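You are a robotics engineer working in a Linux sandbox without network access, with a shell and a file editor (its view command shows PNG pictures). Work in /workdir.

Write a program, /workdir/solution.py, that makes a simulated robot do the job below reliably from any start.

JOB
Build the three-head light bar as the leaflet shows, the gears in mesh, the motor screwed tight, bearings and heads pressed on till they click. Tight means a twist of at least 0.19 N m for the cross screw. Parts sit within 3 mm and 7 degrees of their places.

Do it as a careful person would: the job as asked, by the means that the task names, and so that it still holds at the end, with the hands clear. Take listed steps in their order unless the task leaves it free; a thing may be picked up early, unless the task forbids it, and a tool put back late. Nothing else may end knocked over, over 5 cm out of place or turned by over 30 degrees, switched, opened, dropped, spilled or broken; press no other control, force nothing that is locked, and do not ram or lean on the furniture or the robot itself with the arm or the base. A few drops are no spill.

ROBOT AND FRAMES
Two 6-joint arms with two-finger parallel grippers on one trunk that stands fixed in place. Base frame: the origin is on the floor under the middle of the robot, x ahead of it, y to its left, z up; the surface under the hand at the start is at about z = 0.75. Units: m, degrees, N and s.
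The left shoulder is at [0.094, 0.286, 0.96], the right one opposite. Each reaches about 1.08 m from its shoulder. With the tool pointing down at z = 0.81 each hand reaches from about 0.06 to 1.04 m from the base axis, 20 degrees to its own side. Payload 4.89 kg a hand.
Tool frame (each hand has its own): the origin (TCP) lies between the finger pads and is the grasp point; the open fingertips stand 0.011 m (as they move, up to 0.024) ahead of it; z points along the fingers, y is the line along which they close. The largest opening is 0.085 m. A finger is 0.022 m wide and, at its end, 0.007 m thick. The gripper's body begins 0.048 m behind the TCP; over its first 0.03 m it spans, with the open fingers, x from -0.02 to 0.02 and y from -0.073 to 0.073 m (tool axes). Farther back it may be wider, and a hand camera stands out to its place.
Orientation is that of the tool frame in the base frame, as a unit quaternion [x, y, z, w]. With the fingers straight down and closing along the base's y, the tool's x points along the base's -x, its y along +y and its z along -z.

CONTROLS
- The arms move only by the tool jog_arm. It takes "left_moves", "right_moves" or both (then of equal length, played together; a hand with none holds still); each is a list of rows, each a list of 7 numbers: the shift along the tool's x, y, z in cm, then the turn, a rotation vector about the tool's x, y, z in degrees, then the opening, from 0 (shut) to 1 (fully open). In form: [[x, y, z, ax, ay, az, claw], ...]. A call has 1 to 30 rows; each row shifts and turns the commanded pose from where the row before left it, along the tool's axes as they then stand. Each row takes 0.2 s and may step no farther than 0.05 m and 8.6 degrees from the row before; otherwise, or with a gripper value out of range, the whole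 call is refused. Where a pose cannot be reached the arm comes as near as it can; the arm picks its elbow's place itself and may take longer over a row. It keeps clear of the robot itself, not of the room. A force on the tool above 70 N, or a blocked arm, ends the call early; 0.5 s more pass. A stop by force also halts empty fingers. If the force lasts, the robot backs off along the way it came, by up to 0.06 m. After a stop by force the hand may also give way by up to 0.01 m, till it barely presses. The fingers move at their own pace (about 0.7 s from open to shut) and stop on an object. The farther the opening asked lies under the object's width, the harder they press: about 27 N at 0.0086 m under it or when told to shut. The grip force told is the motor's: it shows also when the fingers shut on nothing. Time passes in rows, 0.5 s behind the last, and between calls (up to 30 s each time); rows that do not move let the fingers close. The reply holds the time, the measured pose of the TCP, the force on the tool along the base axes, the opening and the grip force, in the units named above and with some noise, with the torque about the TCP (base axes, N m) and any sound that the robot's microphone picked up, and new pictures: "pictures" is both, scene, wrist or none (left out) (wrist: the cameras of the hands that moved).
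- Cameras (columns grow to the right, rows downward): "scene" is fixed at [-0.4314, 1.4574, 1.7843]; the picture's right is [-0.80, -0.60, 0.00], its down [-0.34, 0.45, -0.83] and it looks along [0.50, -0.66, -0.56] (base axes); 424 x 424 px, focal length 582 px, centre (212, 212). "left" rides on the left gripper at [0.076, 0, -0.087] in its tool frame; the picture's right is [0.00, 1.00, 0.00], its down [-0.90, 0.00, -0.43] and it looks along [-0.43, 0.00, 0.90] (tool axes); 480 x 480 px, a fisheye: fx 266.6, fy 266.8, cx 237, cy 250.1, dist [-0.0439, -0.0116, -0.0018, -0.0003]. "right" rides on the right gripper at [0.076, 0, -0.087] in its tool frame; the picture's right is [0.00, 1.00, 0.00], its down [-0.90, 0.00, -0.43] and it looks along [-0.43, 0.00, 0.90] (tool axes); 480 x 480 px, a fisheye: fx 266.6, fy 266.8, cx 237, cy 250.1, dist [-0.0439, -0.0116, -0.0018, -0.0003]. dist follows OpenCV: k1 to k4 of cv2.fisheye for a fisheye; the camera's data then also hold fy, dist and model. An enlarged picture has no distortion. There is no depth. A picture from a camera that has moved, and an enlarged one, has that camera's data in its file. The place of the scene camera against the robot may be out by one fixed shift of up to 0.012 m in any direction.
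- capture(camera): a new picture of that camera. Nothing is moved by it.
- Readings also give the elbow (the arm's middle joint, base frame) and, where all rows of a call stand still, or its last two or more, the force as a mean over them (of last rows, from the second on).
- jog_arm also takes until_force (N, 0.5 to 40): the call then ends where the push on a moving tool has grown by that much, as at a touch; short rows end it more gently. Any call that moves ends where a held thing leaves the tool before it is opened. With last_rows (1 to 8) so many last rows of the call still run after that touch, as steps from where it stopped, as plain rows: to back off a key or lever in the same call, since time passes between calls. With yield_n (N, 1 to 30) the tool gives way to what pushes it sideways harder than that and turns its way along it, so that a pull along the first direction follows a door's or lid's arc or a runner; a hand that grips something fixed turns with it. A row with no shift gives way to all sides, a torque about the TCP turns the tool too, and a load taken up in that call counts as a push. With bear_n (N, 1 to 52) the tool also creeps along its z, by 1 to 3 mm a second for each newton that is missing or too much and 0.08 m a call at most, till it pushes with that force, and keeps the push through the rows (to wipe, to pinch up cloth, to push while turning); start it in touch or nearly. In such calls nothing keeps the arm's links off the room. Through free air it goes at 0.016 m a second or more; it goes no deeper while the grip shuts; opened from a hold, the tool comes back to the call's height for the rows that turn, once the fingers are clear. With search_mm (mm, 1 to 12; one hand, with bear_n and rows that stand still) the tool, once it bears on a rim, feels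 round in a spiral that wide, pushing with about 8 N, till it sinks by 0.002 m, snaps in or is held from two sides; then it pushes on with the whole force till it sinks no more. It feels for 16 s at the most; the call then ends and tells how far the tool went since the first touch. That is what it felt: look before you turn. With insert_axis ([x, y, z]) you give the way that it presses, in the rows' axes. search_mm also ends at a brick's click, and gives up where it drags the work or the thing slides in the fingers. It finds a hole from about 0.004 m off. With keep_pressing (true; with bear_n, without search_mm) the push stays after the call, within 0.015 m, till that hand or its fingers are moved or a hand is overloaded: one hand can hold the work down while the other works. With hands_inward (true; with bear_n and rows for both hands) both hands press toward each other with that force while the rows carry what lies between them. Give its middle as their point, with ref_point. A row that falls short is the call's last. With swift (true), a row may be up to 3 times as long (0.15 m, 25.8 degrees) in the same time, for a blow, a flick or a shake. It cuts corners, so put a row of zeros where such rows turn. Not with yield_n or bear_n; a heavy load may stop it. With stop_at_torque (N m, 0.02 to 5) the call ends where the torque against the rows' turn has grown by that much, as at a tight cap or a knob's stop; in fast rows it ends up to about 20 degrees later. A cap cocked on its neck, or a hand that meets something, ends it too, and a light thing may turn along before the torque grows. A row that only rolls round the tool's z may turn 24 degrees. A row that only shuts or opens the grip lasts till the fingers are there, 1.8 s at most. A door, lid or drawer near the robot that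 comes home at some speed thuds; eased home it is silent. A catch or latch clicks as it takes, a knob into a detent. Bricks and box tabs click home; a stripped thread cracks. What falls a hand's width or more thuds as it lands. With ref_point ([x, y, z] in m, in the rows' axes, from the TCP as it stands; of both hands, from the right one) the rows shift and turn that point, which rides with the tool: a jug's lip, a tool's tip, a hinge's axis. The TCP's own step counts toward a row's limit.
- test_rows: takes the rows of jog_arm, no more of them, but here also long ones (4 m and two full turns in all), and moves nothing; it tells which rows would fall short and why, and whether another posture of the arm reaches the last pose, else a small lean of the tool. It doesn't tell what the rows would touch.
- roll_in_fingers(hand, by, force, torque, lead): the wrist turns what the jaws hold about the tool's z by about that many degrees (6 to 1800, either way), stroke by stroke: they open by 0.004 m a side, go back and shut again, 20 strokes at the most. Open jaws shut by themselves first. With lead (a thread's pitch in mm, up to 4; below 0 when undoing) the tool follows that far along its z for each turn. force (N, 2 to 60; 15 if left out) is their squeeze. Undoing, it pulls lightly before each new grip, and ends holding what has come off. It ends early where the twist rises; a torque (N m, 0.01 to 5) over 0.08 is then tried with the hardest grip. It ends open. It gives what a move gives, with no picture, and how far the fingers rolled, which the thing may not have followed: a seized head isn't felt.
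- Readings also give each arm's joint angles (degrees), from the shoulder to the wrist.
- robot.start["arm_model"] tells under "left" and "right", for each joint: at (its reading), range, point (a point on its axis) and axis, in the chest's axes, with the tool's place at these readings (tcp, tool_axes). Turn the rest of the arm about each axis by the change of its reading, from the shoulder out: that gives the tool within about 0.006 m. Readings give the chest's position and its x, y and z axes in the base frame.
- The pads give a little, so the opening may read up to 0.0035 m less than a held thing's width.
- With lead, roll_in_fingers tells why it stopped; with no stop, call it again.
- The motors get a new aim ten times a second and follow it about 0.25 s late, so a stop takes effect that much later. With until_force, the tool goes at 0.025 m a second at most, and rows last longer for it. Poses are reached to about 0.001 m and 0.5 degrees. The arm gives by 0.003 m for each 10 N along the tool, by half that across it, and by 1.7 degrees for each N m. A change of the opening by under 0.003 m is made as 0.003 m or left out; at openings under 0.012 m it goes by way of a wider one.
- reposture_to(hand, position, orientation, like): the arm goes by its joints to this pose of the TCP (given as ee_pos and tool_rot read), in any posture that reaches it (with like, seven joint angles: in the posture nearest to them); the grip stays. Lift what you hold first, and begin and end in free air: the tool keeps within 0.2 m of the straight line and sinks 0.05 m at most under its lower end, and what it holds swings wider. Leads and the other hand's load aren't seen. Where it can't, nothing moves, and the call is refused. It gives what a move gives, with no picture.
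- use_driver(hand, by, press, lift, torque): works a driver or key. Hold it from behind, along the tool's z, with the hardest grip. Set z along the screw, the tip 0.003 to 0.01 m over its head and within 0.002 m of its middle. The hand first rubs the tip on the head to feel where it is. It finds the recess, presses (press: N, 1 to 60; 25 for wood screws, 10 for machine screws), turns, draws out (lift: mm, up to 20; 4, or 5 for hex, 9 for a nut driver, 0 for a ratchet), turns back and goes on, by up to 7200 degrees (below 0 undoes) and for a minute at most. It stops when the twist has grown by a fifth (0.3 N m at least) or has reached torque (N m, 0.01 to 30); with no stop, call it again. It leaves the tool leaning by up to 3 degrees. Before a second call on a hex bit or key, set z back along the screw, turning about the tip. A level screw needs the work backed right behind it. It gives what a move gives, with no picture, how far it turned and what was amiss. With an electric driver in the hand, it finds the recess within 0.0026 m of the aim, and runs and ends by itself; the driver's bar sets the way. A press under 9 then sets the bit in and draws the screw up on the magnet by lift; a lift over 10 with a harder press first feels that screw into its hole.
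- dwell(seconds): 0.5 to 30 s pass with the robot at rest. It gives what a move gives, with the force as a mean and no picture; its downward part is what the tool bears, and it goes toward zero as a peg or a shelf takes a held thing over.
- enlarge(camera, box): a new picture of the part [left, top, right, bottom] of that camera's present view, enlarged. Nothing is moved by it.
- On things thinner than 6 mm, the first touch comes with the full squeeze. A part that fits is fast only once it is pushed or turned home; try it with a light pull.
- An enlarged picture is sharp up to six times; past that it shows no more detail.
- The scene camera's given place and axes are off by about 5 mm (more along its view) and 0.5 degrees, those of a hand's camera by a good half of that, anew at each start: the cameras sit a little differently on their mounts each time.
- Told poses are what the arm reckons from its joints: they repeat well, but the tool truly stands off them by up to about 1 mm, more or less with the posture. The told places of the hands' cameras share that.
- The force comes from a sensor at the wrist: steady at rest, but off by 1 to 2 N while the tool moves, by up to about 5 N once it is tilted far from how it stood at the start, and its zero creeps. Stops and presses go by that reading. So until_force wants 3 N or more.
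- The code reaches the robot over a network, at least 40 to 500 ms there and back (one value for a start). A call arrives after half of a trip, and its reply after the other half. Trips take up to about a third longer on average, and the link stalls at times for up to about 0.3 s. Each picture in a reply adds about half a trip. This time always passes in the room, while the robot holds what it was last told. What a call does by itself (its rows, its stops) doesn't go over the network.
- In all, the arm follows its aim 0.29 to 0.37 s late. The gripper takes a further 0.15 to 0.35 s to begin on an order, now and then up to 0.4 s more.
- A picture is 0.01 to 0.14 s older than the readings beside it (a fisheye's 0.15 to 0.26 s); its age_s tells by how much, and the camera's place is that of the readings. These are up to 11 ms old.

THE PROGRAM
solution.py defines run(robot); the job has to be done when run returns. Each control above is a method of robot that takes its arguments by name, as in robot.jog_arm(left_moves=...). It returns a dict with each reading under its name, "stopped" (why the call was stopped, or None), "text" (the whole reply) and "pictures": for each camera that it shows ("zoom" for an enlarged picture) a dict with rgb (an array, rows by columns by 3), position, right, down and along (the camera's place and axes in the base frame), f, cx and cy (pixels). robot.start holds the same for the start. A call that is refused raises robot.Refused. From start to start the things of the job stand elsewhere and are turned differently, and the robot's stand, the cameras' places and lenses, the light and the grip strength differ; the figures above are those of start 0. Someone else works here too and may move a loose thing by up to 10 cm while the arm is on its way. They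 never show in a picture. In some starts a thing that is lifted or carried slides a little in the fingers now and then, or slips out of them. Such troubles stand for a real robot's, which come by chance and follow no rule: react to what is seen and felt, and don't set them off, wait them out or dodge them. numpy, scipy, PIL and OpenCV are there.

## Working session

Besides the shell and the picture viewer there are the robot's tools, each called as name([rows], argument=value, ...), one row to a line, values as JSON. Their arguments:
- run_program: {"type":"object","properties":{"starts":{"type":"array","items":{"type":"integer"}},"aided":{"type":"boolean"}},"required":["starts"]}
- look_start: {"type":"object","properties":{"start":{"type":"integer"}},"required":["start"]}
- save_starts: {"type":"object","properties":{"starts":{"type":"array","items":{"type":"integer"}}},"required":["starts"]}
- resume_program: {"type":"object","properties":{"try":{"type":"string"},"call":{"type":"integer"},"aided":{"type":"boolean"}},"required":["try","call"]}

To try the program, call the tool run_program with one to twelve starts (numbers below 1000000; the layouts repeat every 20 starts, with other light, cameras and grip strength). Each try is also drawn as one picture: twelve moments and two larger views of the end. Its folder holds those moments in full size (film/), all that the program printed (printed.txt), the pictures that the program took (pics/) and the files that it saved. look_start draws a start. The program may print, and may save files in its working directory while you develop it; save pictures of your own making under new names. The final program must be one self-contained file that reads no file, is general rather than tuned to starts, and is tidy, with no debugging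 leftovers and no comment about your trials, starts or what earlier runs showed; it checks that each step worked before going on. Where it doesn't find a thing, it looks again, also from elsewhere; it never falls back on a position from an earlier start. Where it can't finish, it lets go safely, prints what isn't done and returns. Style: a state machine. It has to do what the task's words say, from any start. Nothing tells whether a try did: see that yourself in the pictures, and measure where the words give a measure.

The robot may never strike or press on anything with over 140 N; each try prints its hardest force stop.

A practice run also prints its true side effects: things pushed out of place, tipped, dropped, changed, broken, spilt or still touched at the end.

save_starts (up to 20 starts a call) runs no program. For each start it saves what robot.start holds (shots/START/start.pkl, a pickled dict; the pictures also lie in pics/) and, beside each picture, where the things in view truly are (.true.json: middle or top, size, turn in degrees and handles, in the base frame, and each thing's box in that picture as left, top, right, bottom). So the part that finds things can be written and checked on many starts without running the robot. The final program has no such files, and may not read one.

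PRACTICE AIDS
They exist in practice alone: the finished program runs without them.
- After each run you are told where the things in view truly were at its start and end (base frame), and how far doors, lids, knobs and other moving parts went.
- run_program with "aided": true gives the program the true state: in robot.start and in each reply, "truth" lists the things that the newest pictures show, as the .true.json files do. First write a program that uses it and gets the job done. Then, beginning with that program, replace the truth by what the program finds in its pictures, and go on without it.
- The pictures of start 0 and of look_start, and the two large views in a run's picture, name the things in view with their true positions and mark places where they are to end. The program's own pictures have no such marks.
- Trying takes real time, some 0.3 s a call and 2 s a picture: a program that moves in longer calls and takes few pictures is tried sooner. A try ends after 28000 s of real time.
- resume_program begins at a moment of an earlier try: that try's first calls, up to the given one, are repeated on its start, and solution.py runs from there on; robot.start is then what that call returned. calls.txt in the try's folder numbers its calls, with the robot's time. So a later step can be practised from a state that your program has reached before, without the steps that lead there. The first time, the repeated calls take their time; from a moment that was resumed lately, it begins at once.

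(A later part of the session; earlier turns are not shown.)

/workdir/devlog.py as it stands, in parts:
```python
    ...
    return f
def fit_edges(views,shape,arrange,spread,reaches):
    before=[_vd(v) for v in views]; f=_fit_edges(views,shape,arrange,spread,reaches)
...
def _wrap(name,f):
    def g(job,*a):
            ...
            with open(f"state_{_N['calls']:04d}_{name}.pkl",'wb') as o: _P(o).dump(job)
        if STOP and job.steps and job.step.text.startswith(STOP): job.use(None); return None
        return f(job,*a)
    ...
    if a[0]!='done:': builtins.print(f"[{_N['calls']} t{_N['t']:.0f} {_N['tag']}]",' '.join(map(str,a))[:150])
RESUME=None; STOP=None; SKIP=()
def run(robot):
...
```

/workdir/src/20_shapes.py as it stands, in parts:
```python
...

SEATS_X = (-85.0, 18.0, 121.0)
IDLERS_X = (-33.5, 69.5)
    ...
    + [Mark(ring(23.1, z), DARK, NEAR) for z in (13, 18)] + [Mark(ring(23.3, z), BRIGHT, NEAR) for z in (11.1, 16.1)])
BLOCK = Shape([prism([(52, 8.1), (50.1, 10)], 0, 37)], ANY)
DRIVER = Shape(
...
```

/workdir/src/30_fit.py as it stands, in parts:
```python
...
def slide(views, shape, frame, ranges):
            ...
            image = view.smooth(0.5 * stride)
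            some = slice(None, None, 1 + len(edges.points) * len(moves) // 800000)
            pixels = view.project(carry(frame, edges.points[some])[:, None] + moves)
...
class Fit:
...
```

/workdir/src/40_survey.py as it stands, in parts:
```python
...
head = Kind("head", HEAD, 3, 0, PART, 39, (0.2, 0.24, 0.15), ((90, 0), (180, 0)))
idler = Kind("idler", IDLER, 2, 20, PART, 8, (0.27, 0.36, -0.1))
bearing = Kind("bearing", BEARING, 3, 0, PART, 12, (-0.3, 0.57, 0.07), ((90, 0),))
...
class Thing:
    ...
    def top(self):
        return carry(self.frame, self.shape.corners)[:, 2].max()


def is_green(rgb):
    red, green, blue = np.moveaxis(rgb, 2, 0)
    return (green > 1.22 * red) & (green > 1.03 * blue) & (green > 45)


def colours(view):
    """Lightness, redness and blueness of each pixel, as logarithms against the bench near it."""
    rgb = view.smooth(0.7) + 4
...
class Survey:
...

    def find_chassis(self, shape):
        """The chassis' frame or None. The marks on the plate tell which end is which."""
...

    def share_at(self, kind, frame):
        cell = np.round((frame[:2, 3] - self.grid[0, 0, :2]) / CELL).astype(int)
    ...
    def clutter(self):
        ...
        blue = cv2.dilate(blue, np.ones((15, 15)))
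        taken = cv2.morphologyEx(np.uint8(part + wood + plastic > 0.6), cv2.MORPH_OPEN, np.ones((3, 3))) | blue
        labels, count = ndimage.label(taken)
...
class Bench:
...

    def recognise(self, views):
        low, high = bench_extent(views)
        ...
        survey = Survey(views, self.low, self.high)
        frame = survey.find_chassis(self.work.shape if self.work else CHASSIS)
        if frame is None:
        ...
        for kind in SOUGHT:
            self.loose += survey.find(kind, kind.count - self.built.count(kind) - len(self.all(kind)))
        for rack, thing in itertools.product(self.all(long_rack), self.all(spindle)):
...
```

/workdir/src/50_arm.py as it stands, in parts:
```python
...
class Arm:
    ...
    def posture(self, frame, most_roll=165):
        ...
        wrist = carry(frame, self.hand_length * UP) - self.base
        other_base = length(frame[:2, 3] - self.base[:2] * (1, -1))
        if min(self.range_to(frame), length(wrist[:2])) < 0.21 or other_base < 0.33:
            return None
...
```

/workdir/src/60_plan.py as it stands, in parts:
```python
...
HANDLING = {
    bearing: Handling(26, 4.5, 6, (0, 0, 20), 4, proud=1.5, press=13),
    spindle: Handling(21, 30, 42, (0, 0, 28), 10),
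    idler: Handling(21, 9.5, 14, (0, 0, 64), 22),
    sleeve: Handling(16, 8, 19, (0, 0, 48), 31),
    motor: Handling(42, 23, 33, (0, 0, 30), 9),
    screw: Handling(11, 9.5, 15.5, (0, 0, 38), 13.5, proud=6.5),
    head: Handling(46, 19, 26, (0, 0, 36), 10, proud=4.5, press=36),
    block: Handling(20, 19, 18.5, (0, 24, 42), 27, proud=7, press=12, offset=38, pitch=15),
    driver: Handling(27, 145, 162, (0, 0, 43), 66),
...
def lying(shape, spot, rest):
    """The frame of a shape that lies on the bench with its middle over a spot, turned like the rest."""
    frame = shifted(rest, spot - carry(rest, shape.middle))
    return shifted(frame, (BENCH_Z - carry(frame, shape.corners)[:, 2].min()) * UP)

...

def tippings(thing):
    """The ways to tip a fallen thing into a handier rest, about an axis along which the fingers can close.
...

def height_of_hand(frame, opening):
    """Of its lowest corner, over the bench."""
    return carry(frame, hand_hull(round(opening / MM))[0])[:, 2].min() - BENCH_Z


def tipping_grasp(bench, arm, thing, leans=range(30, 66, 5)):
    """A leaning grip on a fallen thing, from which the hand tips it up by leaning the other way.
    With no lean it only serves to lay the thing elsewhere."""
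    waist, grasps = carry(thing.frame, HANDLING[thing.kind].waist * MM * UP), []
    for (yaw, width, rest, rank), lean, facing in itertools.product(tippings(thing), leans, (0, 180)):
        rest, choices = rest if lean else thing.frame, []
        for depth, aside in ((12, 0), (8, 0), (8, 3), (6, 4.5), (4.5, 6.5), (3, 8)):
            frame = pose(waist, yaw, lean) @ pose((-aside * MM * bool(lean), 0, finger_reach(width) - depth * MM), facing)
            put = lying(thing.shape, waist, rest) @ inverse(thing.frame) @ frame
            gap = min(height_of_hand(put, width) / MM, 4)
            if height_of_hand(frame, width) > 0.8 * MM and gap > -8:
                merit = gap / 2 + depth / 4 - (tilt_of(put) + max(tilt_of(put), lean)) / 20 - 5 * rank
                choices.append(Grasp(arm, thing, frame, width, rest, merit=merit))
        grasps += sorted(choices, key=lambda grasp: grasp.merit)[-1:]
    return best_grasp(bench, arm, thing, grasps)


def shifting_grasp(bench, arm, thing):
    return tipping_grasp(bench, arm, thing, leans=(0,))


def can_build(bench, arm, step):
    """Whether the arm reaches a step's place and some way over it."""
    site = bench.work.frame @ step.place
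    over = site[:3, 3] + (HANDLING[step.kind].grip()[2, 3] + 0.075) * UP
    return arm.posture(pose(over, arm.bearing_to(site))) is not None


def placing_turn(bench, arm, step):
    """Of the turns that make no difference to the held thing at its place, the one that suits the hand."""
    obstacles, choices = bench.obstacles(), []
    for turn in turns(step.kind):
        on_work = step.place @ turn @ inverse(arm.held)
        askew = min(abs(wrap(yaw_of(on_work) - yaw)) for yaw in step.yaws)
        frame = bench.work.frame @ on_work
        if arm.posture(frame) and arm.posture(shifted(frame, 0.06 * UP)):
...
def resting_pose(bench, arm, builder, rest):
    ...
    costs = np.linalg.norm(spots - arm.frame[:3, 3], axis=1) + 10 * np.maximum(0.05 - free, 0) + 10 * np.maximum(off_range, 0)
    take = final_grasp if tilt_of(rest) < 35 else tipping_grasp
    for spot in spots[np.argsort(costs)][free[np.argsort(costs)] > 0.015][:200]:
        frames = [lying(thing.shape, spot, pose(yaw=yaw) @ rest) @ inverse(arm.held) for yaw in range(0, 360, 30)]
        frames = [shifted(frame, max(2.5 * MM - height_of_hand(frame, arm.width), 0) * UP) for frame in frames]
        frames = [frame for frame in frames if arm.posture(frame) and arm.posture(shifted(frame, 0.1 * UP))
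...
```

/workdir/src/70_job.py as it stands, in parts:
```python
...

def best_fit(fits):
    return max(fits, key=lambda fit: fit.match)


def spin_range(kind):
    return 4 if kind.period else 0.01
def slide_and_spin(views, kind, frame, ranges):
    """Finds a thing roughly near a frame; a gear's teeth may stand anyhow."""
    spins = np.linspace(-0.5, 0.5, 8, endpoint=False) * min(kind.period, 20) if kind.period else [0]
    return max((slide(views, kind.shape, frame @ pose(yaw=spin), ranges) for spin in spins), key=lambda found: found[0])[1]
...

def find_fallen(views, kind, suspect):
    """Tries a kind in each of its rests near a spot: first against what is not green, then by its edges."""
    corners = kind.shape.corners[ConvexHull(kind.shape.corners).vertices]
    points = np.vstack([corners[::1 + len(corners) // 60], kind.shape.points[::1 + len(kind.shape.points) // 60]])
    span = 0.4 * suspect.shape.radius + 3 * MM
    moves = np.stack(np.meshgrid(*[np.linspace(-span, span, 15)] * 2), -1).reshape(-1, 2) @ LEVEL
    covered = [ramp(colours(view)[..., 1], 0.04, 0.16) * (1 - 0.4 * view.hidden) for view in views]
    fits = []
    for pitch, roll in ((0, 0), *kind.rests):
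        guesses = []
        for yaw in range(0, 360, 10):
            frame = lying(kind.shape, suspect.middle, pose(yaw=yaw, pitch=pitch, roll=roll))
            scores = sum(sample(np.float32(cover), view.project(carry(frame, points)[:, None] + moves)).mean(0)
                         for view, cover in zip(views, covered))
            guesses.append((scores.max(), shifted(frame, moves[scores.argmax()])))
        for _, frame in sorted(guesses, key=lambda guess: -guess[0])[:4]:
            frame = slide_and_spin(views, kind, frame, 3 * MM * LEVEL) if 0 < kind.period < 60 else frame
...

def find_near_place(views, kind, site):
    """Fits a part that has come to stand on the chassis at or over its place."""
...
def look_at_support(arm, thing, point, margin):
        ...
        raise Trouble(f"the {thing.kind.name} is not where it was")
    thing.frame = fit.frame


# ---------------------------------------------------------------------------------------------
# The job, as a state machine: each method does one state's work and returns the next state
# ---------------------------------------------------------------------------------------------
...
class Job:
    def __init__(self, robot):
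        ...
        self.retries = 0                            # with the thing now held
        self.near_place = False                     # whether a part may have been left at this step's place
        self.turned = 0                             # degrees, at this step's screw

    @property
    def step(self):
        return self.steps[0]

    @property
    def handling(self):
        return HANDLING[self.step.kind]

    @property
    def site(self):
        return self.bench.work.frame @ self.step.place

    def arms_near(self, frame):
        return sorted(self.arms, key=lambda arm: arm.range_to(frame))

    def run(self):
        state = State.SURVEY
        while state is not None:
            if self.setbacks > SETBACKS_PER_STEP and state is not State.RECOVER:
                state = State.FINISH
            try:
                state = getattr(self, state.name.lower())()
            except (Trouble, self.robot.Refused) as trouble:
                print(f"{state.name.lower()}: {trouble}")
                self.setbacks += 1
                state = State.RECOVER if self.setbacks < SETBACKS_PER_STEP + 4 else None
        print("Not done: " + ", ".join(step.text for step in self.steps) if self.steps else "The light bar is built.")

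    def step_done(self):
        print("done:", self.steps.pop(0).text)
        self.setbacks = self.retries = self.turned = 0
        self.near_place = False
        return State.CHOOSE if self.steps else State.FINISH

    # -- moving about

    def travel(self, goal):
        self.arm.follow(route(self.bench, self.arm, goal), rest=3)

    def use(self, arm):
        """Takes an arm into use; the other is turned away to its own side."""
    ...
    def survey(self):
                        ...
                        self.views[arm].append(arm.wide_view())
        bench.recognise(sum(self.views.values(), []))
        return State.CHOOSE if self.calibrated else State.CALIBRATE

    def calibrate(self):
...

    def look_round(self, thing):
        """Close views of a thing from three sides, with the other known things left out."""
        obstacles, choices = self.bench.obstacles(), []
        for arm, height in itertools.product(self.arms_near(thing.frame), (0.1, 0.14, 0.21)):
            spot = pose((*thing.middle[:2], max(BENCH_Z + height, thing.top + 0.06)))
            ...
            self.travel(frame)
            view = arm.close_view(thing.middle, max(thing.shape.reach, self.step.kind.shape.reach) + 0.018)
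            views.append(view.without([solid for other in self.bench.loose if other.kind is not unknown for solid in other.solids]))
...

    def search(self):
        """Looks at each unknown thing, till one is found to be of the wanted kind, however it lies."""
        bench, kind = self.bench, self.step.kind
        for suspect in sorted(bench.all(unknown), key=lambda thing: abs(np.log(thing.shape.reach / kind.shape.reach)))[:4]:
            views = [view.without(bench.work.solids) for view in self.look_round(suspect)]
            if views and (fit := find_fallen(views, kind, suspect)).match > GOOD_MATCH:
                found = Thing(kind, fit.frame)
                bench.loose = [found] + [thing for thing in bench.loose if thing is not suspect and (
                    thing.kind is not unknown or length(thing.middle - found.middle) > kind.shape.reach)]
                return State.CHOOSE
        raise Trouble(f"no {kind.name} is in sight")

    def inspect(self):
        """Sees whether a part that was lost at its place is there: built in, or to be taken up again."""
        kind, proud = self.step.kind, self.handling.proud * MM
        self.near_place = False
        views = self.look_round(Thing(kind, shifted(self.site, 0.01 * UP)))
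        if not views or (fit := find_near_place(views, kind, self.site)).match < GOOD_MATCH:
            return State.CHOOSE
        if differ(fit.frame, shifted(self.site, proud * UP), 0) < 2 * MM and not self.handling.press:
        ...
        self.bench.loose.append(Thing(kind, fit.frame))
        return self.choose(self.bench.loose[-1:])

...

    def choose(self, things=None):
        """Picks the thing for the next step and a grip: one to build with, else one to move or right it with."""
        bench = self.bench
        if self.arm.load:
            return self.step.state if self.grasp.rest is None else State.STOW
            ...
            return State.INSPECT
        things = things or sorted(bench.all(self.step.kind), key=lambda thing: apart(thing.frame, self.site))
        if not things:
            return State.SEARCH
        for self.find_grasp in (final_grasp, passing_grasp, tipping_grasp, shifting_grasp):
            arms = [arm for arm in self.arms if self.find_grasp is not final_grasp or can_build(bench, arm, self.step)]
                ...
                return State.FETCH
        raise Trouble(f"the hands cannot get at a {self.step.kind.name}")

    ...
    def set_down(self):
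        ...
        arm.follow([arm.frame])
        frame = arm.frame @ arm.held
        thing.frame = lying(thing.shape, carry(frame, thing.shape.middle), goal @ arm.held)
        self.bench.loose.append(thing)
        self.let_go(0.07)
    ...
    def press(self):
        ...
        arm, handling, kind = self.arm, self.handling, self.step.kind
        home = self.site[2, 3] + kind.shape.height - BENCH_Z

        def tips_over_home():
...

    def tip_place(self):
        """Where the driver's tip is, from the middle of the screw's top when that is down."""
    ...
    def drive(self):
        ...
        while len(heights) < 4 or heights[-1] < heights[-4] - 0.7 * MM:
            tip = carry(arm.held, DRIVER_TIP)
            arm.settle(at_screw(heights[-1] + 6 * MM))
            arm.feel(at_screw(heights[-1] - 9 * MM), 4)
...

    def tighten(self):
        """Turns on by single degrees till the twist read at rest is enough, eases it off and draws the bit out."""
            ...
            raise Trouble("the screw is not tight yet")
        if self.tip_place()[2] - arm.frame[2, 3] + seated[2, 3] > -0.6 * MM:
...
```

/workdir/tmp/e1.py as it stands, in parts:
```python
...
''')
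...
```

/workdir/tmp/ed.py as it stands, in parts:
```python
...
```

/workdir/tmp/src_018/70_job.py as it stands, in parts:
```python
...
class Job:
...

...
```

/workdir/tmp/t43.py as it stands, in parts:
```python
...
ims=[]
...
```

View /workdir/tmp/a.png

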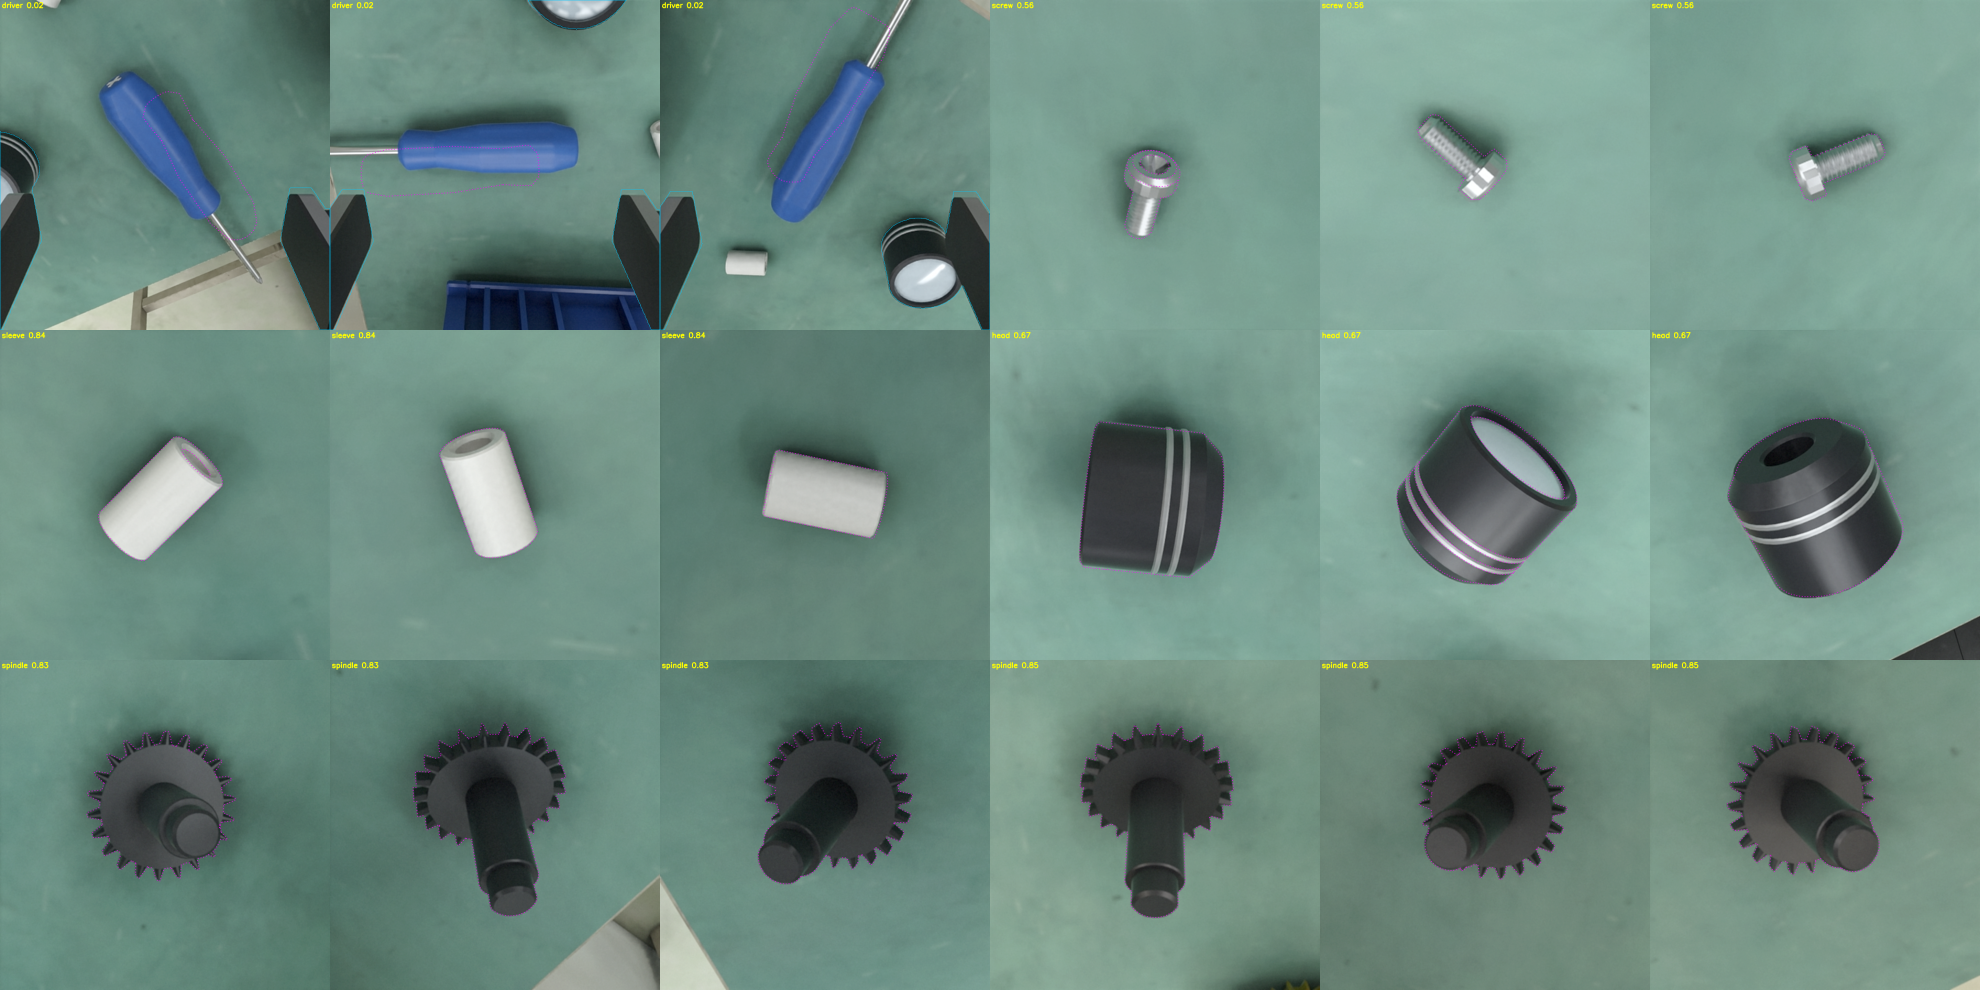

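```bash
cd /workdir && cat tmp/t22.py | head -40; cat > tmp/t44.py <<'EOF'
exec(open('/workdir/dev.py').read())
R=[]
for f in sorted(glob.glob('runs/01[689]_*/*endblock*_fetch_fit.pkl')):
    run,n=f.split('/')[1],f.split('/')[2][:3]; R.append(rec(run,n))
for L,H in((52,37),(52,36),(52.2,36.2),(52.4,36.2)):
    S=Shape([prism([(L,8.1),(L-1.9,10)],0,H)],ANY)
    print(L,H,np.array([fit_pose(D['views'],S,D['frame'],(3,3,.3),(.01,.01,4)).match for D in R]).round(2))
S=Shape([prism([(52,8.1),(50.1,10)],0,36)],ANY)
print(np.array([fit_pose(D['views'],S,D['frame'],(3,3,3),(.01,.01,4)).frame[2,3]*1000-750 for D in R]).round(1))
# room for block grips
__name__='x'; sys.argv=sys.argv[:1]; exec(open('tmp/t40.py').read())
job=mk(); B=job.bench
for s in job.steps:
    if s.state is State.ALIGN and s.kind is not block: B.build_in(s.kind,s.place)
ob=carry(B.work.frame,B.work.shape.points); ob=ob[ob[:,2]>.7845]
for pitch in(5,10,15,20,25,30):
  o=[]
  for off in(26,30,34,38,42):
    h=Handling(20,15.5,18,(0,0,0),27,offset=off,pitch=pitch); r=[]
    for s in job.steps[-2:]:
        c=[]
        for lift,op in((10.5,28),(25,20),(40,20),(20.5,12)):
            F=shifted(B.work.frame@s.place@h.grip(),lift*MM*UP); local=carry(inverse(F),ob)
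            c.append(min((local@p[:,:3].T+p[:,3]).max(1).min() for p in hand_hull(op)[1]))
        r.append(min(c)*1000)
    tip=carry(h.grip(),(0,0,-.024+.009))[0]*1000
    o.append(f'off{off} arm{tip:.0f} {r[0]:5.1f} {r[1]:5.1f}')
  print(pitch,' | '.join(o))
EOF
python3 tmp/t44.py
```

```text
exec(open('/workdir/dev.py').read())
import re
def fits_of(runs,name,states=None):
    out={}
    for f in [f for r in runs for f in sorted(glob.glob(f'/workdir/runs/{r:03d}_start*/log.txt'))]:
        for l in open(f):
            if m:=re.match(r'\[(\d+) t\d+\] ([A-Z_]+) ',l): st=m[2]
            if (m:=re.match(r'\[(\d+) t\d+\] +fit (\d+) (\w+) m([\d.]+)',l)) and m[3]==name and (not states or st in states): out.setdefault((f,m[1]),(f.split('/')[-2],int(m[2]),st))
    return [dict(rec(r,n),state=st) for r,n,st in out.values()]
def score(sh,R,spin=0.01):
    F=[fit_pose(D['views'],sh,D['frame'],(1,1,.3),(.2,.2,spin),reach=.8*MM) for D in R]
    return np.array([f.match for f in F]),np.array([f.step[:3] for f in F])*1000
def tune(make,dims,R,spin,step=.4):
    best=score(make(**dims),R,spin)[0].mean()
    for st in (step,step/2):
        for k in dims:
            for sg in (1,-1):
                moved=False
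                while True:
                    d=dict(dims); d[k]=round(d[k]+sg*st,2); m=score(make(**d),R,spin)[0].mean()
                    if m<=best+.002: break
                    best,dims,moved=m,d,True
                if moved: break
    print(dims,best); m,d=score(make(**dims),R,spin); print([(D['state'][0],round(x,2)) for D,x in zip(R,m)],np.abs(d).max(0))
if __name__=='__main__':
  if sys.argv[1]=='a':
    R=fits_of([16],'SLEEVE')
    for cue in (BRIGHT,ANY,np.array([.9,.3,-.6])):
      for marks in ([Mark(ring(4.55,25.6),DARK)],[Mark(ring(5.6,26.7),DARK)],[Mark(ring(5.6,26.7),ANY)]):
        m,d=score(Shape(SLEEVE.solids,cue,marks),R); print({s:np.percentile(m[[D['state']==s for D in R]],[0,50]).round(2) for s in ('FETCH','ALIGN','CHECK')},np.abs(d).max(0))
    R=fits_of([16],'BLOCK')
    tune(lambda a,b,c,h:Shape([prism([(a,b-c),(a-c,b)],0,h)],DARK),dict(a=52,b=10,c=1.5,h=36),R,1)
    R=fits_of([16],'STAND')[1:]
    tune(lambda a,b,r:Shape([prism([(a,b)],0,70)],None,[Mark(mirrored([(a,b)],70),ANY),Mark(ring(r,70),DARK)]),dict(a=35,b=52.5,r=5),R,1)
  else:
    R=fits_of([16],'SPINDLE')[::4]
    def mk(root,tip,w0,w1,rw,rz,rt,sh,top):
        tooth=np.vstack([box([root-.3],(-w0,w0),(10+rz,18-rz)),box([tip],(-w1,w1),(10+rz,18-rz)),box((root-.3,tip-rt),(-rw,rw),(10,18))])
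        return Shape([turned((5, 0), (5, 10)), turned((root, 10), (root, 18)), turned((sh, 18), (sh, 59.3), (sh-.8, 60)),turned((top, 60), (top, 68.7), (top-1.4, 70))]+[carry(pose(yaw=360*k/22),tooth) for k in range(22)],DARK)
    tune(mk,dict(root=25.5,tip=30.6,w0=1.75,w1=.6,rw=.25,rz=2,rt=0,sh=10.4,top=7.9),R,2,.3)
52 37 [0.95 0.76 0.77 0.82 0.56 0.83 0.51 0.46 0.95 0.91 0.67 0.51 0.51 0.52 0.95 0.55 0.7  0.91 0.51 0.51 0.51 0.74 0.96]
52 36 [0.96 0.74 0.97 0.83 0.96 0.82 0.9  0.97 0.97 0.97 0.97 0.97 0.95 0.82 0.96 0.93 0.58 0.97 0.97 0.82 0.97 0.97 0.59]
52.2 36.2 [0.96 0.76 0.97 0.83 0.84 0.82 0.51 0.56 0.97 0.97 0.95 0.51 0.51 0.79 0.95 0.59 0.7  0.94 0.69 0.51 0.54 0.95 0.97]
52.4 36.2 [0.51 0.51 0.52 0.52 0.51 0.51 0.51 0.46 0.52 0.52 0.52 0.51 0.51 0.52 0.51 0.56 0.7  0.52 0.52 0.51 0.52 0.52 0.84]
[ 0.5  0.5  0.3  0.3  0.3  0.4 -0.   0.3  0.4  0.3  0.2 -0.1  0.   0.2  0.5  0.   0.9  0.2  0.1 -0.1  0.1  0.2  0.9]
5 off26 arm25  -7.5  -9.0 | off30 arm29  -3.6  -5.1 | off34 arm33  -0.3  -1.2 | off38 arm37   0.9   2.2 | off42 arm41   2.2   5.2
10 off26 arm23  -5.6  -5.3 | off30 arm27  -2.0  -1.8 | off34 arm31  -0.4   1.6 | off38 arm35   0.9   4.7 | off42 arm39   2.1   8.1
15 off26 arm22  -4.0  -2.7 | off30 arm26  -2.0   0.3 | off34 arm30  -0.5   3.4 | off38 arm34   0.7   5.5 | off42 arm38   1.9   7.1
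20 off26 arm21  -2.5  -1.0 | off30 arm25  -2.0   0.5 | off34 arm29  -0.7   4.0 | off38 arm33   0.5   5.4 | off42 arm37   1.8   5.5
25 off26 arm20  -2.5  -0.6 | off30 arm24  -2.1   0.1 | off34 arm28  -0.9   2.6 | off38 arm32   0.5   5.4 | off42 arm36   1.8   5.5
30 off26 arm19  -2.5  -0.6 | off30 arm22  -2.2   0.1 | off34 arm27  -0.9   2.1 | off38 arm30   0.5   4.5 | off42 arm34   1.8   5.4
```

```bash
cd /workdir && cp -r src tmp/src_019 && cat > tmp/e.py <<'EOF'
exec(open('/workdir/tmp/ed.py').read())
sub(20,('(50.1, 10)], 0, 37)','(50.1, 10)], 0, 36)'),
 ('SEATS_X = ','PLATE_Z = 33 * MM\nSEATS_X = '))
sub(30,('// 800000','// 300000'))
sub(40,('''(0.27, 0.36, -0.1))''','''(0.27, 0.36, -0.1), ((50, 0), (143, 0), (180, 0)))'''),
 ('''        return carry(self.frame, self.shape.corners)[:, 2].max()
''','''        return carry(self.frame, self.shape.corners)[:, 2].max()

    @property
    def floor(self):
        return max(carry(self.frame, self.shape.corners)[:, 2].min(), BENCH_Z)

    @property
    def fallen(self):
        return tilt_of(self.frame) > 10 or self.floor > BENCH_Z + 0.01
'''),
 ('np.uint8(part + wood + plastic > 0.6), cv2.MORPH_OPEN','np.uint8(part + wood + plastic > 0.45), cv2.MORPH_OPEN'),
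 ('''    def recognise(self, views):''','''    def missing(self, kind):
        return kind.count - self.built.count(kind) - len(self.all(kind))

    def recognise(self, views):'''),
 ('survey.find(kind, kind.count - self.built.count(kind) - len(self.all(kind)))','survey.find(kind, self.missing(kind))'))
sub(50,('''        other_base = length(frame[:2, 3] - self.base[:2] * (1, -1))
''','''        other_base = min(length((point - self.base * (1, -1, 1))[:2]) for point in (frame[:3, 3], self.base + wrist))
'''))
sub(60,('Handling(26, 4.5, 6,','Handling(26, 3, 6,'),('Handling(21, 9.5, 14,','Handling(21, 8.8, 4,'),('Handling(16, 8, 19,','Handling(16, 6, 19,'),
 ('Handling(11, 9.5, 15.5,','Handling(11, 6.8, 15.5,'),('Handling(20, 19, 18.5, (0, 24, 42), 27, proud=7,','Handling(20, 15.5, 18, (0, 24, 45), 27, proud=10.5,'),
 ('''    """The frame of a shape that lies on the bench with its middle over a spot, turned like the rest."""''','''    """The frame of a shape that lies on a spot, turned like the rest."""'''),
 ('(BENCH_Z - carry(frame, shape.corners)[:, 2].min()) * UP)','(spot[2] - carry(frame, shape.corners)[:, 2].min()) * UP)'))
between(60,'def tippings','def can_build','''def height_of_hand(frame, opening):
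    """Of its lowest corner."""
    return carry(frame, hand_hull(round(opening / MM))[0])[:, 2].min()


def pinch(arm, thing, tips, rest):
    """The grip with the fingertips at about that frame, centred on what lies between the pads; or None."""
    local = carry(inverse(tips) @ thing.frame, thing.shape.points)
    across = local[(np.abs(local[:, 0]) < 11 * MM) & (local[:, 2] > 0), 1]
    if len(across) == 0 or (width := np.ptp(across)) > WIDEST - 0.015:
        return None
    frame = tips @ pose((0, across.min() + width / 2, finger_reach(width)))
    return Grasp(arm, thing, frame, width, rest) if height_of_hand(frame, width) > thing.floor + 0.8 * MM else None


def tippings(thing):
    """The ways to tip a fallen thing into a handier rest, about an axis along which the fingers can close.
    Each is (yaw of the hand, rest, rank of that rest)."""
    rests = [[pose(pitch=pitch, roll=roll) @ turn for turn in turns(thing.kind, True)]
             for pitch, roll in ((0, 0), *thing.kind.rests)]
    now = np.argmax([max(rest[2, :3] @ thing.frame[2, :3] for rest in alike) for alike in rests])
    for rank, alike in enumerate(rests[:now]):
        for rest in alike if rank else alike[:1]:
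            rising = thing.frame[:3, :3] @ rest[2, :3]
            axis = np.abs(unit(np.cross(UP, rising)) @ thing.frame[:3, :3])
            if rising[2] > -0.7 and (axis.max() > 0.98 if thing.kind.period == 180 else axis[2] < 0.08):
                yield np.degrees(np.arctan2(rising[1], rising[0])), rest, rank


def tipping_grasp(bench, arm, thing):
    """A leaning grip on a fallen thing, from which the hand tips it up by leaning the other way."""
    waist, grasps = carry(thing.frame, HANDLING[thing.kind].waist * MM * UP), []
    if waist[2] < thing.floor + 4 * MM:
        waist = 2 * thing.middle - waist
    for (yaw, rest, rank), lean, facing in itertools.product(tippings(thing), range(30, 66, 5), (0, 180)):
        choices = []
        for depth, aside in ((18, 0), (12, 0), (8, 0), (8, 3), (6, 4.5), (4.5, 6.5), (3, 8)):
            if grasp := pinch(arm, thing, pose(waist, yaw, lean) @ pose((-aside * MM, 0, -depth * MM), facing), rest):
                put = lying(thing.shape, np.zeros(3), rest) @ inverse(thing.frame) @ grasp.frame
                gap = min(height_of_hand(put, grasp.width) / MM, 4)
                grasp.merit = gap / 2 + depth / 4 - (tilt_of(put) + max(tilt_of(put), lean)) / 20 - 5 * rank
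                choices += [grasp] if gap > -8 else []
        grasps += sorted(choices, key=lambda grasp: grasp.merit)[-1:]
    return best_grasp(bench, arm, thing, grasps)


def shifting_grasp(bench, arm, thing):
    """A grip from above, along or across a thing, that only serves to lay it elsewhere."""
    tips = np.r_[thing.middle[:2], max(thing.floor + 2.5 * MM, thing.top - 0.03)]
    yaws = [np.degrees(np.arctan2(y, x)) for x, y, z in thing.frame[:3, ::2].T if abs(z) < 0.8]
    grasps = [pinch(arm, thing, pose(tips, yaws[-1] + turn) @ pose((aside * MM, 0, rise * MM)), thing.frame)
              for rise in (0, 7) for aside in (0, -7, 7) for turn in range(0, 360, 90)]
    return best_grasp(bench, arm, thing, [grasp for grasp in grasps if grasp])


''')
sub(60,('max(2.5 * MM - height_of_hand(frame, arm.width), 0)','max(BENCH_Z + 2.5 * MM - height_of_hand(frame, arm.width), 0)'),
 ('''    take = final_grasp if tilt_of(rest) < 35 else tipping_grasp
''','''    take = final_grasp if tilt_of(rest) < 35 else tipping_grasp
'''))
between(70,'def find_fallen','def find_near_place','''def find_fallen(views, kind, suspect):
    """Tries a kind in each of its rests and at every yaw near the suspect."""
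    span, fits = 0.5 * suspect.shape.radius + 6 * MM, []
    for pitch, roll in ((0, 0), *kind.rests):
        yaws = range(0, 360, 10) if kind.period == 180 or pitch % 180 or roll else [0]
        frames = [lying(kind.shape, suspect.frame[:3, 3], pose(yaw=yaw, pitch=pitch, roll=roll)) for yaw in yaws]
        guesses = sorted((slide(views, kind.shape, frame, span * LEVEL) for frame in frames), key=lambda guess: -guess[0])
        for _, frame in guesses[:4]:
            frame = max((slide(views, kind.shape, nudged(frame, np.r_[0, 0, 0, 0, 0, turn], kind.shape.middle), 4 * MM * LEVEL)
                         for turn in np.radians([-4, -2, 0, 2, 4])), key=lambda guess: guess[0])[1]
            frame = slide_and_spin(views, kind, frame, 3 * MM * LEVEL) if 0 < kind.period < 90 else frame
            fits.append(fit_pose(views, kind.shape, frame, (2, 2, 1), (3, 3, 8), reach=3 * MM))
    return best_fit(fits)


''')
sub(70,('* min(kind.period, 20) if kind.period else [0]','* (kind.period if kind.period < 90 else 20) if kind.period else [0]'),
 ('''        home = self.site[2, 3] + kind.shape.height - BENCH_Z
''','''        home = self.site[2, 3] + kind.shape.height
'''),
 ('''        frame = arm.frame @ arm.held
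        thing.frame = lying(thing.shape, carry(frame, thing.shape.middle), goal @ arm.held)
''','''        spot = np.r_[carry(arm.frame @ arm.held, thing.shape.middle)[:2], BENCH_Z]
        thing.frame = lying(thing.shape, spot, goal @ arm.held)
'''),
 ('''        self.turned = 0                             # degrees, at this step's screw
''','''        self.searched = False                       # for missing parts, since the last survey
        self.turned = 0                             # degrees, at this step's screw
        self.bit_offset = np.zeros(3)               # from where the driver's tip is seen to where it is felt
'''),
 ('''        bench.recognise(sum(self.views.values(), []))
        return State.CHOOSE if''','''        bench.recognise(sum(self.views.values(), []))
        self.searched = False
        return State.CHOOSE if'''),
 ('''        self.near_place = False
        return State.CHOOSE if self.steps''','''        self.near_place = self.searched = False
        return State.CHOOSE if self.steps'''),
 ('''        things = things or sorted(bench.all(self.step.kind), key=lambda thing: apart(thing.frame, self.site))
        if not things:
            return State.SEARCH
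''','''        if bench.missing(kind) > 0 and not self.searched:
            return State.SEARCH
        things = [thing for thing in bench.all(kind) if thing.fallen] or bench.all(kind)
        if not things:
            raise Trouble(f"no {kind.name} is in sight")
        things.sort(key=lambda thing: apart(thing.frame, self.site))
'''),
 ('''    def choose(self, things=None):
        """Picks the thing for the next step and a grip: one to build with, else one to move or right it with."""
        bench = self.bench
''','''    def choose(self):
        """Picks the thing for the next step, a fallen one first, and a grip: one to build with, else one
        to move or right it with."""
        bench, kind = self.bench, self.step.kind
'''),
 ('return self.choose(self.bench.loose[-1:])','return State.CHOOSE'),
 ('f"the hands cannot get at a {self.step.kind.name}"','f"the hands cannot get at the {kind.name}"'),
 ('''        thing.frame = fit.frame
        grasp = self.find_grasp(bench, arm, thing)
        if grasp is None:
            raise Trouble(f"there is no room for the fingers at the {thing.kind.name}")
''','''        thing.frame = right_way_up(view, fit.frame) if thing.kind is block else fit.frame
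        grasp = self.find_grasp(bench, arm, thing)
        if grasp is None:
            self.setbacks += 1
            return State.CHOOSE
'''),
 ('def find_fallen(','''def right_way_up(view, frame):
    """An end block's frame, turned over if need be: the face that shows two holes is its underside."""
    upper = BLOCK.height if frame[2, 2] > 0 else 0
    spots = carry(frame, [(x * MM, 0, upper) for x in (-30, 30, -21, 21)])
    light = sample(view.smooth(2.0), view.project(spots)).sum(1)
    if abs(frame[2, 2]) > 0.9 and (light[:2] < 0.75 * light[2:]).all() == (frame[2, 2] > 0):
        return frame @ pose(BLOCK.height * UP, roll=180)
    return frame


def find_fallen('''))
between(70,'    def search(self)','    def inspect','''    def search(self):
        """Looks at the unknown things and then along the chassis' plate, till a missing part is found."""
        bench, kind = self.bench, self.step.kind
        self.searched = True
        suspects = sorted(bench.all(unknown), key=lambda thing: abs(np.log(thing.shape.reach / kind.shape.reach)))[:4]
        patches = [Thing(unknown, bench.work.frame @ pose((x, 0, PLATE_Z)), Shape([turned((110, 0), (110, 1))]))
                   for x in (-0.11, 0, 0.11)]
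        for suspect in suspects + sorted(patches, key=lambda patch: apart(patch.frame, self.site)):
            views = self.look_round(suspect, min(max(suspect.shape.reach, kind.shape.reach), 0.06))
            views = [view.without([solid for solid in bench.work.solids if solid[:, 2].max() > suspect.floor + 5 * MM])
                     for view in views]
            if views and (fit := find_fallen(views, kind, suspect)).match > GOOD_MATCH:
                found = Thing(kind, fit.frame)
                bench.loose = [found] + [thing for thing in bench.loose if thing is not suspect and (
                    thing.kind is not unknown or length(thing.middle - found.middle) > kind.shape.reach)]
                break
        return State.CHOOSE

''')
sub(70,('    def look_round(self, thing):','    def look_round(self, thing, reach=None):'),
 ('max(thing.shape.reach, self.step.kind.shape.reach) + 0.018','(reach or thing.shape.reach) + 0.018'),
 ('(0.1, 0.14, 0.21)','(0.1, 0.14, 0.18, 0.22)'))
between(70,'    def tip_place','    def tighten','''    @property
    def tip(self):
        """The driver's tip in the hand frame."""
        return carry(self.arm.held, DRIVER_TIP) + self.bit_offset

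    @property
    def screw_top(self):
        """The middle of the screw's top when that is down."""
        return carry(self.site, SCREW.height * UP)

    def drive(self):
        """Runs a screw down stroke by stroke till the twist grows; the last turns are slow. A stroke that
        sinks tells where the tip truly is; after one that does not, the tip is set a little aside."""
        arm = self.arm
        self.hover()
        if tilt_of(arm.held) > 3 or differ(arm.held, inverse(self.handling.grip()), 0) > 0.018:
            return State.STOW
        yaw = arm.heading_to(self.site) + STROKE / 2

        def at_screw(tip, height, turn=0):
            return pose(self.screw_top + height * UP, yaw + turn) @ pose(-tip)

        self.travel(at_screw(self.tip, 0.025))
        height = lowest = 3 * MM
        idle = 0
        while idle < 6:
            tip = self.tip + bool(idle) * MM * pose(yaw=90 + 90 * idle)[:3, 0]
            arm.settle(at_screw(tip, height + 7 * MM))
            arm.feel(at_screw(tip, height - 9 * MM), 4)
            self.turned += STROKE
            for angles in [np.linspace(0, -STROKE, 14)] if self.turned < SCREW_RUN else [np.linspace(0, -STROKE / 4, 28)] * 4:
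                if arm.roll(arm.aim, [0, *angles, angles[-1]], tip, bear_n=8, stop_at_torque=0.1):
                    return State.TIGHTEN
            engaged = arm.frame
            place = carry(engaged, tip) - self.screw_top
            if length(place[:2]) > 4 * MM or place[2] < -9 * MM:
                raise Trouble("the bit has slid off the screw")
            arm.roll(at_screw(tip, place[2] + 7 * MM, -STROKE), [3, 3, *np.linspace(3, STROKE, 14), STROKE, STROKE], tip)
            arm.follow([arm.aim], rest=1)
            look_at_load(arm)
            miss = carry(inverse(engaged), self.screw_top) - self.tip
            height, idle = -miss[2], idle + 1
            if height < lowest - 0.1 * MM:
                self.bit_offset[:2] += 0.6 * miss[:2]
                lowest, idle = height, 0
        raise Trouble("the screw does not sink")

''')
sub(70,('''        tip = carry(arm.held, DRIVER_TIP)
        tight =''','''        tip = self.tip
        tight ='''),
 ('if self.tip_place()[2] - arm.frame[2, 3] + seated[2, 3] > -0.6 * MM:','if carry(seated, self.tip)[2] > self.screw_top[2] - 0.6 * MM:'))
sub('/workdir/devlog.py',('''        if STOP and''','''        if _N['t']>TMAX or job.setbacks>SMAX: _log('DEV LIMIT'); print('dev limit'); return None
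        if STOP and'''),('RESUME=None;','TMAX=2300; SMAX=9; RESUME=None;'))
EOF
python3 tmp/e.py && sed -i "s|('019_start2',10,spindle)\]|('019_start19',197,block)]|; s|D=rec(run,n); t0|D=rec(run,n); D.update({} if 'solids' in D else dict(frame=pose((.548,.221,.75)),solids=[turned((57,0),(57,20))])); t0|" tmp/t43.py && python3 tmp/t43.py && timeout 500 python3 tmp/t40.py 1
```

```text
driver 0.79 tilt 87 [ 714.285 -292.439  763.568] 4.3s
screw 0.55 tilt 78 [ 487.001 -207.074  754.221] 4.6s
sleeve 0.84 tilt 90 [ 714.01  -180.942  758.517] 3.9s
head 0.67 tilt 90 [430.781 -89.451 773.374] 5.6s
spindle 0.83 tilt 20 [755.654 810.332 784.606] 12.1s
end block 0.85 tilt 91 [547.822 220.677 760.167] 9.1sTraceback (most recent call last):
  File "/workdir/tmp/t40.py", line 35, in <module>
    job.choose(); g=job.grasp; o+=job.find_grasp.__name__[0]+f'{tilt_of(g.frame):.0f}'
                                  ^^^^^^^^^^^^^^^^^^^^^^^
AttributeError: 'NoneType' object has no attribute '__name__'. Did you mean: '__ne__'?
```

```bash
cd /workdir && sed -i 's/job.calibrated=True; return job/job.calibrated=job.searched=True; return job/' tmp/t40.py && (timeout 500 python3 tmp/t40.py 1 > tmp/o1.txt 2>&1 &) ; cat > tmp/t45.py <<'EOF'
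__name__='x'
exec(open('/workdir/sv.py').read())
for f in sorted(glob.glob('runs/019_*/*_survey.pkl'))[:9]+sorted(glob.glob('runs/018_*/004*_survey.pkl')):
    D=rec(f.split('/')[1],f.split('/')[2][:3]); B=unbench(D['bench']); S=Survey(D['views'],B.low,B.high)
    for t in (B.work,*B.loose):
        if t.kind is not unknown: S.explain(t)
    print(f[5:22],[(round(t.shape.reach*1000),(t.middle[:2]*1000).round()) for t in S.clutter()[1]])
EOF
python3 tmp/t45.py; sleep 60; cat tmp/o1.txt
```

```text
019_start0/001_be []
019_start0/004_be []
019_start0/013_be [(32, array([432., -90.])), (6, array([ 489., -203.])), (60, array([ 714., -289.])), (20, array([ 714., -180.])), (13, array([ 717., -377.]))]Traceback (most recent call last):
  File "/workdir/tmp/t45.py", line 4, in <module>
    D=rec(f.split('/')[1],f.split('/')[2][:3]); B=unbench(D['bench']); S=Survey(D['views'],B.low,B.high)
  File "<string>", line 34, in rec
ValueError: invalid literal for int() with base 10: 'sta'
```

```bash
cd /workdir && sed -i "s|runs/019_\*/\*_survey.pkl|runs/019_*/[0-9]*_survey.pkl|" tmp/t45.py && python3 tmp/t45.py | tail -14; sleep 100; cat tmp/o1.txt
```

```text
019_start19/001_b []
019_start19/004_b []
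019_start19/177_e []
019_start19/182_e [(60, array([548., 221.]))]
019_start19/205_e [(58, array([ 559., -155.]))]
019_start19/222_e [(57, array([547., 226.]))]
018_start14/004_b []
018_start15/004_b []
018_start16/004_b [(7, array([249., 273.]))]
018_start17/004_b []
018_start18/004_b [(6, array([ 592., -166.])), (6, array([ 594., -144.])), (7, array([ 596., -119.])), (4, array([598., -98.]))]
018_start19/004_b []
018_start20/004_b []
018_start21/004_b []
```

```bash
cd /workdir && sleep 30; cat tmp/o1.txt; ps aux | grep t40 | head -3
```

```text
agent     5739  0.0  0.0   7696  3132 ?        S    05:38   0:00 timeout 500 python3 tmp/t40.py 1
agent     5790  0.0  0.0   4320  2644 ?        S    05:42   0:00 grep t40
```

```bash
cd /workdir && cat > tmp/e.py <<'EOF'
exec(open('/workdir/tmp/ed.py').read())
between(40,'    def find_chassis','    def share_at','''    def find_chassis(self, shape, guesses):
        """The chassis' frame or None. The marks on the plate tell which end is which."""
        plate, fittings = Shape(shape.solids, marks=shape.marks[:1]), Shape(shape.solids, marks=shape.marks[1:])
        fits = []
        for frame in guesses + [frame @ pose((x, 0, 0)) for frame in self.candidates(chassis)[:1] for x in (0, -0.03, 0.03)]:
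            views = self.nearest_views(frame)
            frame = slide(views[:1], plate, frame, 0.025 * LEVEL)[1]
            fits.append(fit_pose(views, plate, frame, (5, 5, 0.01), (0.01, 0.01, 2), reach=5 * MM))
        if not fits or (fit := best_fit(fits)).match < 0.1:
            return None
        views = self.nearest_views(fit.frame)
        return max((fit.frame, fit.frame @ pose(yaw=180)), key=lambda way: slide(views, fittings, way, 4 * MM * LEVEL)[0])

''')
sub(40,('survey.find_chassis(self.work.shape if self.work else CHASSIS)','survey.find_chassis(self.work.shape, [self.work.frame]) if self.work else survey.find_chassis(CHASSIS, [])'),('> 0.45), cv2','> 0.53), cv2'))
sub(70,('''def best_fit(fits):
    return max(fits, key=lambda fit: fit.match)


''',''))
sub(30,('def fit_edges(','''def best_fit(fits):
    return max(fits, key=lambda fit: fit.match)


def fit_edges('''))
EOF
python3 tmp/e.py; cat > tmp/t46.py <<'EOF'
__name__='x'
exec(open('/workdir/sv.py').read())
_b=best_fit
def best_fit(fits):
    b=_b(fits); print([(round(f.match,2),round(apart(f.frame,T)*1000)) for f in fits],end=' '); return b
for f in sorted(glob.glob('runs/019_start19/[0-9]*_survey.pkl'))[:7]+sorted(glob.glob('runs/018_*/[0-9]*_survey.pkl')):
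    run=f.split('/')[1]; D=rec(run,f.split('/')[2][:3]); B=unbench(D['before']); S=Survey(D['views'],D['bench']['low'],D['bench']['high']); T=rec(run,4)['bench']['work']
    F=S.find_chassis(B.work.shape,[B.work.frame]) if B.work else S.find_chassis(CHASSIS,[])
    print(f[5:22],len(B.built),None if F is None else round(differ(F,T)*1000),flush=True)
EOF
timeout 400 python3 tmp/t46.py; cat tmp/o1.txt
```

```text
[(0.59, 5), (0.06, 21), (0.59, 5)] 019_start19/001_b 0 6
[(0.97, 1), (0.97, 1), (0.22, 10), (0.97, 1)] 019_start19/004_b 0 1
[(0.98, 1), (0.81, 1), (0.46, 9), (0.83, 0)] 019_start19/177_e 5 1
[(0.94, 1), (0.69, 2), (0.3, 28), (0.66, 1)] 019_start19/182_e 5 1
[(0.96, 1), (0.39, 29), (0.71, 1), (0.32, 50)] 019_start19/205_e 6 2
[(0.87, 1), (0.28, 6), (0.54, 26), (0.6, 1)] 019_start19/222_e 6 1
[(0.98, 1), (0.63, 1), (0.61, 30), (0.65, 1)] 019_start19/240_e 6 2
[(0.65, 3), (0.33, 6), (0.67, 3)] 018_start14/001_b 0 3
[(0.98, 0), (0.98, 0), (0.15, 11), (0.99, 0)] 018_start14/004_b 0 1
[(0.99, 0), (0.99, 0), (0.19, 9), (0.98, 1)] 018_start14/006_b 0 1
[(0.95, 1), (0.65, 0), (0.62, 0), (0.25, 10)] 018_start14/140_e 17 1
[(0.95, 1), (0.87, 1), (0.73, 1), (0.22, 10)] 018_start14/142_e 17 1
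[(0.93, 0), (0.78, 0), (0.58, 7), (0.91, 0)] 018_start14/146_e 17 1
[(0.4, 4), (0.62, 4), (0.34, 5)] 018_start15/001_b 0 5
[(0.99, 1), (0.98, 1), (0.97, 1), (0.12, 10)] 018_start15/004_b 0 1
[(0.98, 1), (0.99, 1), (0.14, 10), (0.99, 1)] 018_start15/011_b 1 1
[(0.99, 0), (0.97, 0), (0.97, 0), (0.12, 9)] 018_start15/013_b 1 1
[(0.96, 0), (0.9, 0), (0.9, 0), (0.15, 9)] 018_start15/065_m 10 1
[(0.97, 1), (0.83, 0), (0.35, 10), (0.89, 0)] 018_start15/083_s 13 1
[(0.91, 1), (0.73, 1), (0.73, 1), (0.29, 7)] 018_start15/087_s 13 1
[(0.96, 1), (0.87, 1), (0.86, 1), (0.27, 10)] 018_start15/091_s 13 2
[(0.8, 2), (0.63, 5), (0.12, 9)] 018_start16/001_b 0 3
[(0.98, 1), (0.99, 0), (0.98, 1), (0.12, 10)] 018_start16/004_b 0 1
[(0.91, 1), (0.78, 0), (0.34, 28), (0.85, 0)] 018_start16/066_s 12 2
[(0.92, 0), (0.74, 0), (0.79, 1), (0.29, 5)] 018_start16/067_s 12 2
[(0.9, 1), (0.82, 1), (0.29, 25), (0.87, 0)] 018_start16/068_s 12 1
[(0.94, 1), (0.77, 1), (0.34, 28), (0.77, 0)] 018_start16/069_s 12 2
[(0.65, 4), (0.64, 3), (0.08, 8)] 018_start17/001_b 0 4
[(0.99, 0), (0.99, 1), (0.98, 1), (0.12, 10)] 018_start17/004_b 0 1
[(0.81, 3), (0.38, 11), (0.81, 3)] 018_start18/001_b 0 3
[(0.96, 2), (0.96, 2), (0.4, 15), (0.97, 2)] 018_start18/004_b 0 2
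[(0.99, 1), (0.99, 1), (0.17, 12), (0.82, 1)] 018_start18/036_s 4 1
[(0.92, 2), (0.97, 1), (0.97, 2), (0.97, 1)] 018_start18/038_s 4 2
[(0.99, 2), (0.99, 2), (0.41, 10), (0.99, 1)] 018_start18/040_s 4 2
[(0.58, 5), (0.19, 13), (0.59, 5)] 018_start19/001_b 0 6
[(0.96, 1), (0.96, 1), (0.12, 15), (0.96, 1)] 018_start19/004_b 0 1
[(0.95, 1), (0.95, 1), (0.4, 9), (0.95, 1)] 018_start19/011_b 1 2
[(0.77, 2), (0.76, 2), (0.15, 11), (0.96, 1)] 018_start19/013_b 1 2
[(0.62, 5), (0.4, 5), (0.23, 7)] 018_start20/001_b 0 6
[(0.98, 1), (0.99, 1), (0.98, 1), (0.99, 0)] 018_start20/004_b 0 1
[(0.51, 2), (0.1, 12), (0.66, 2)] 018_start21/001_b 0 3
[(0.98, 1), (0.98, 1), (0.18, 10), (0.99, 1)] 018_start21/004_b 0 1
[(0.94, 1), (0.81, 1), (0.31, 9), (0.86, 1)] 018_start21/123_h 14 1
[(0.91, 1), (0.23, 6), (0.63, 8), (0.87, 1)] 018_start21/139_e 17 1
```

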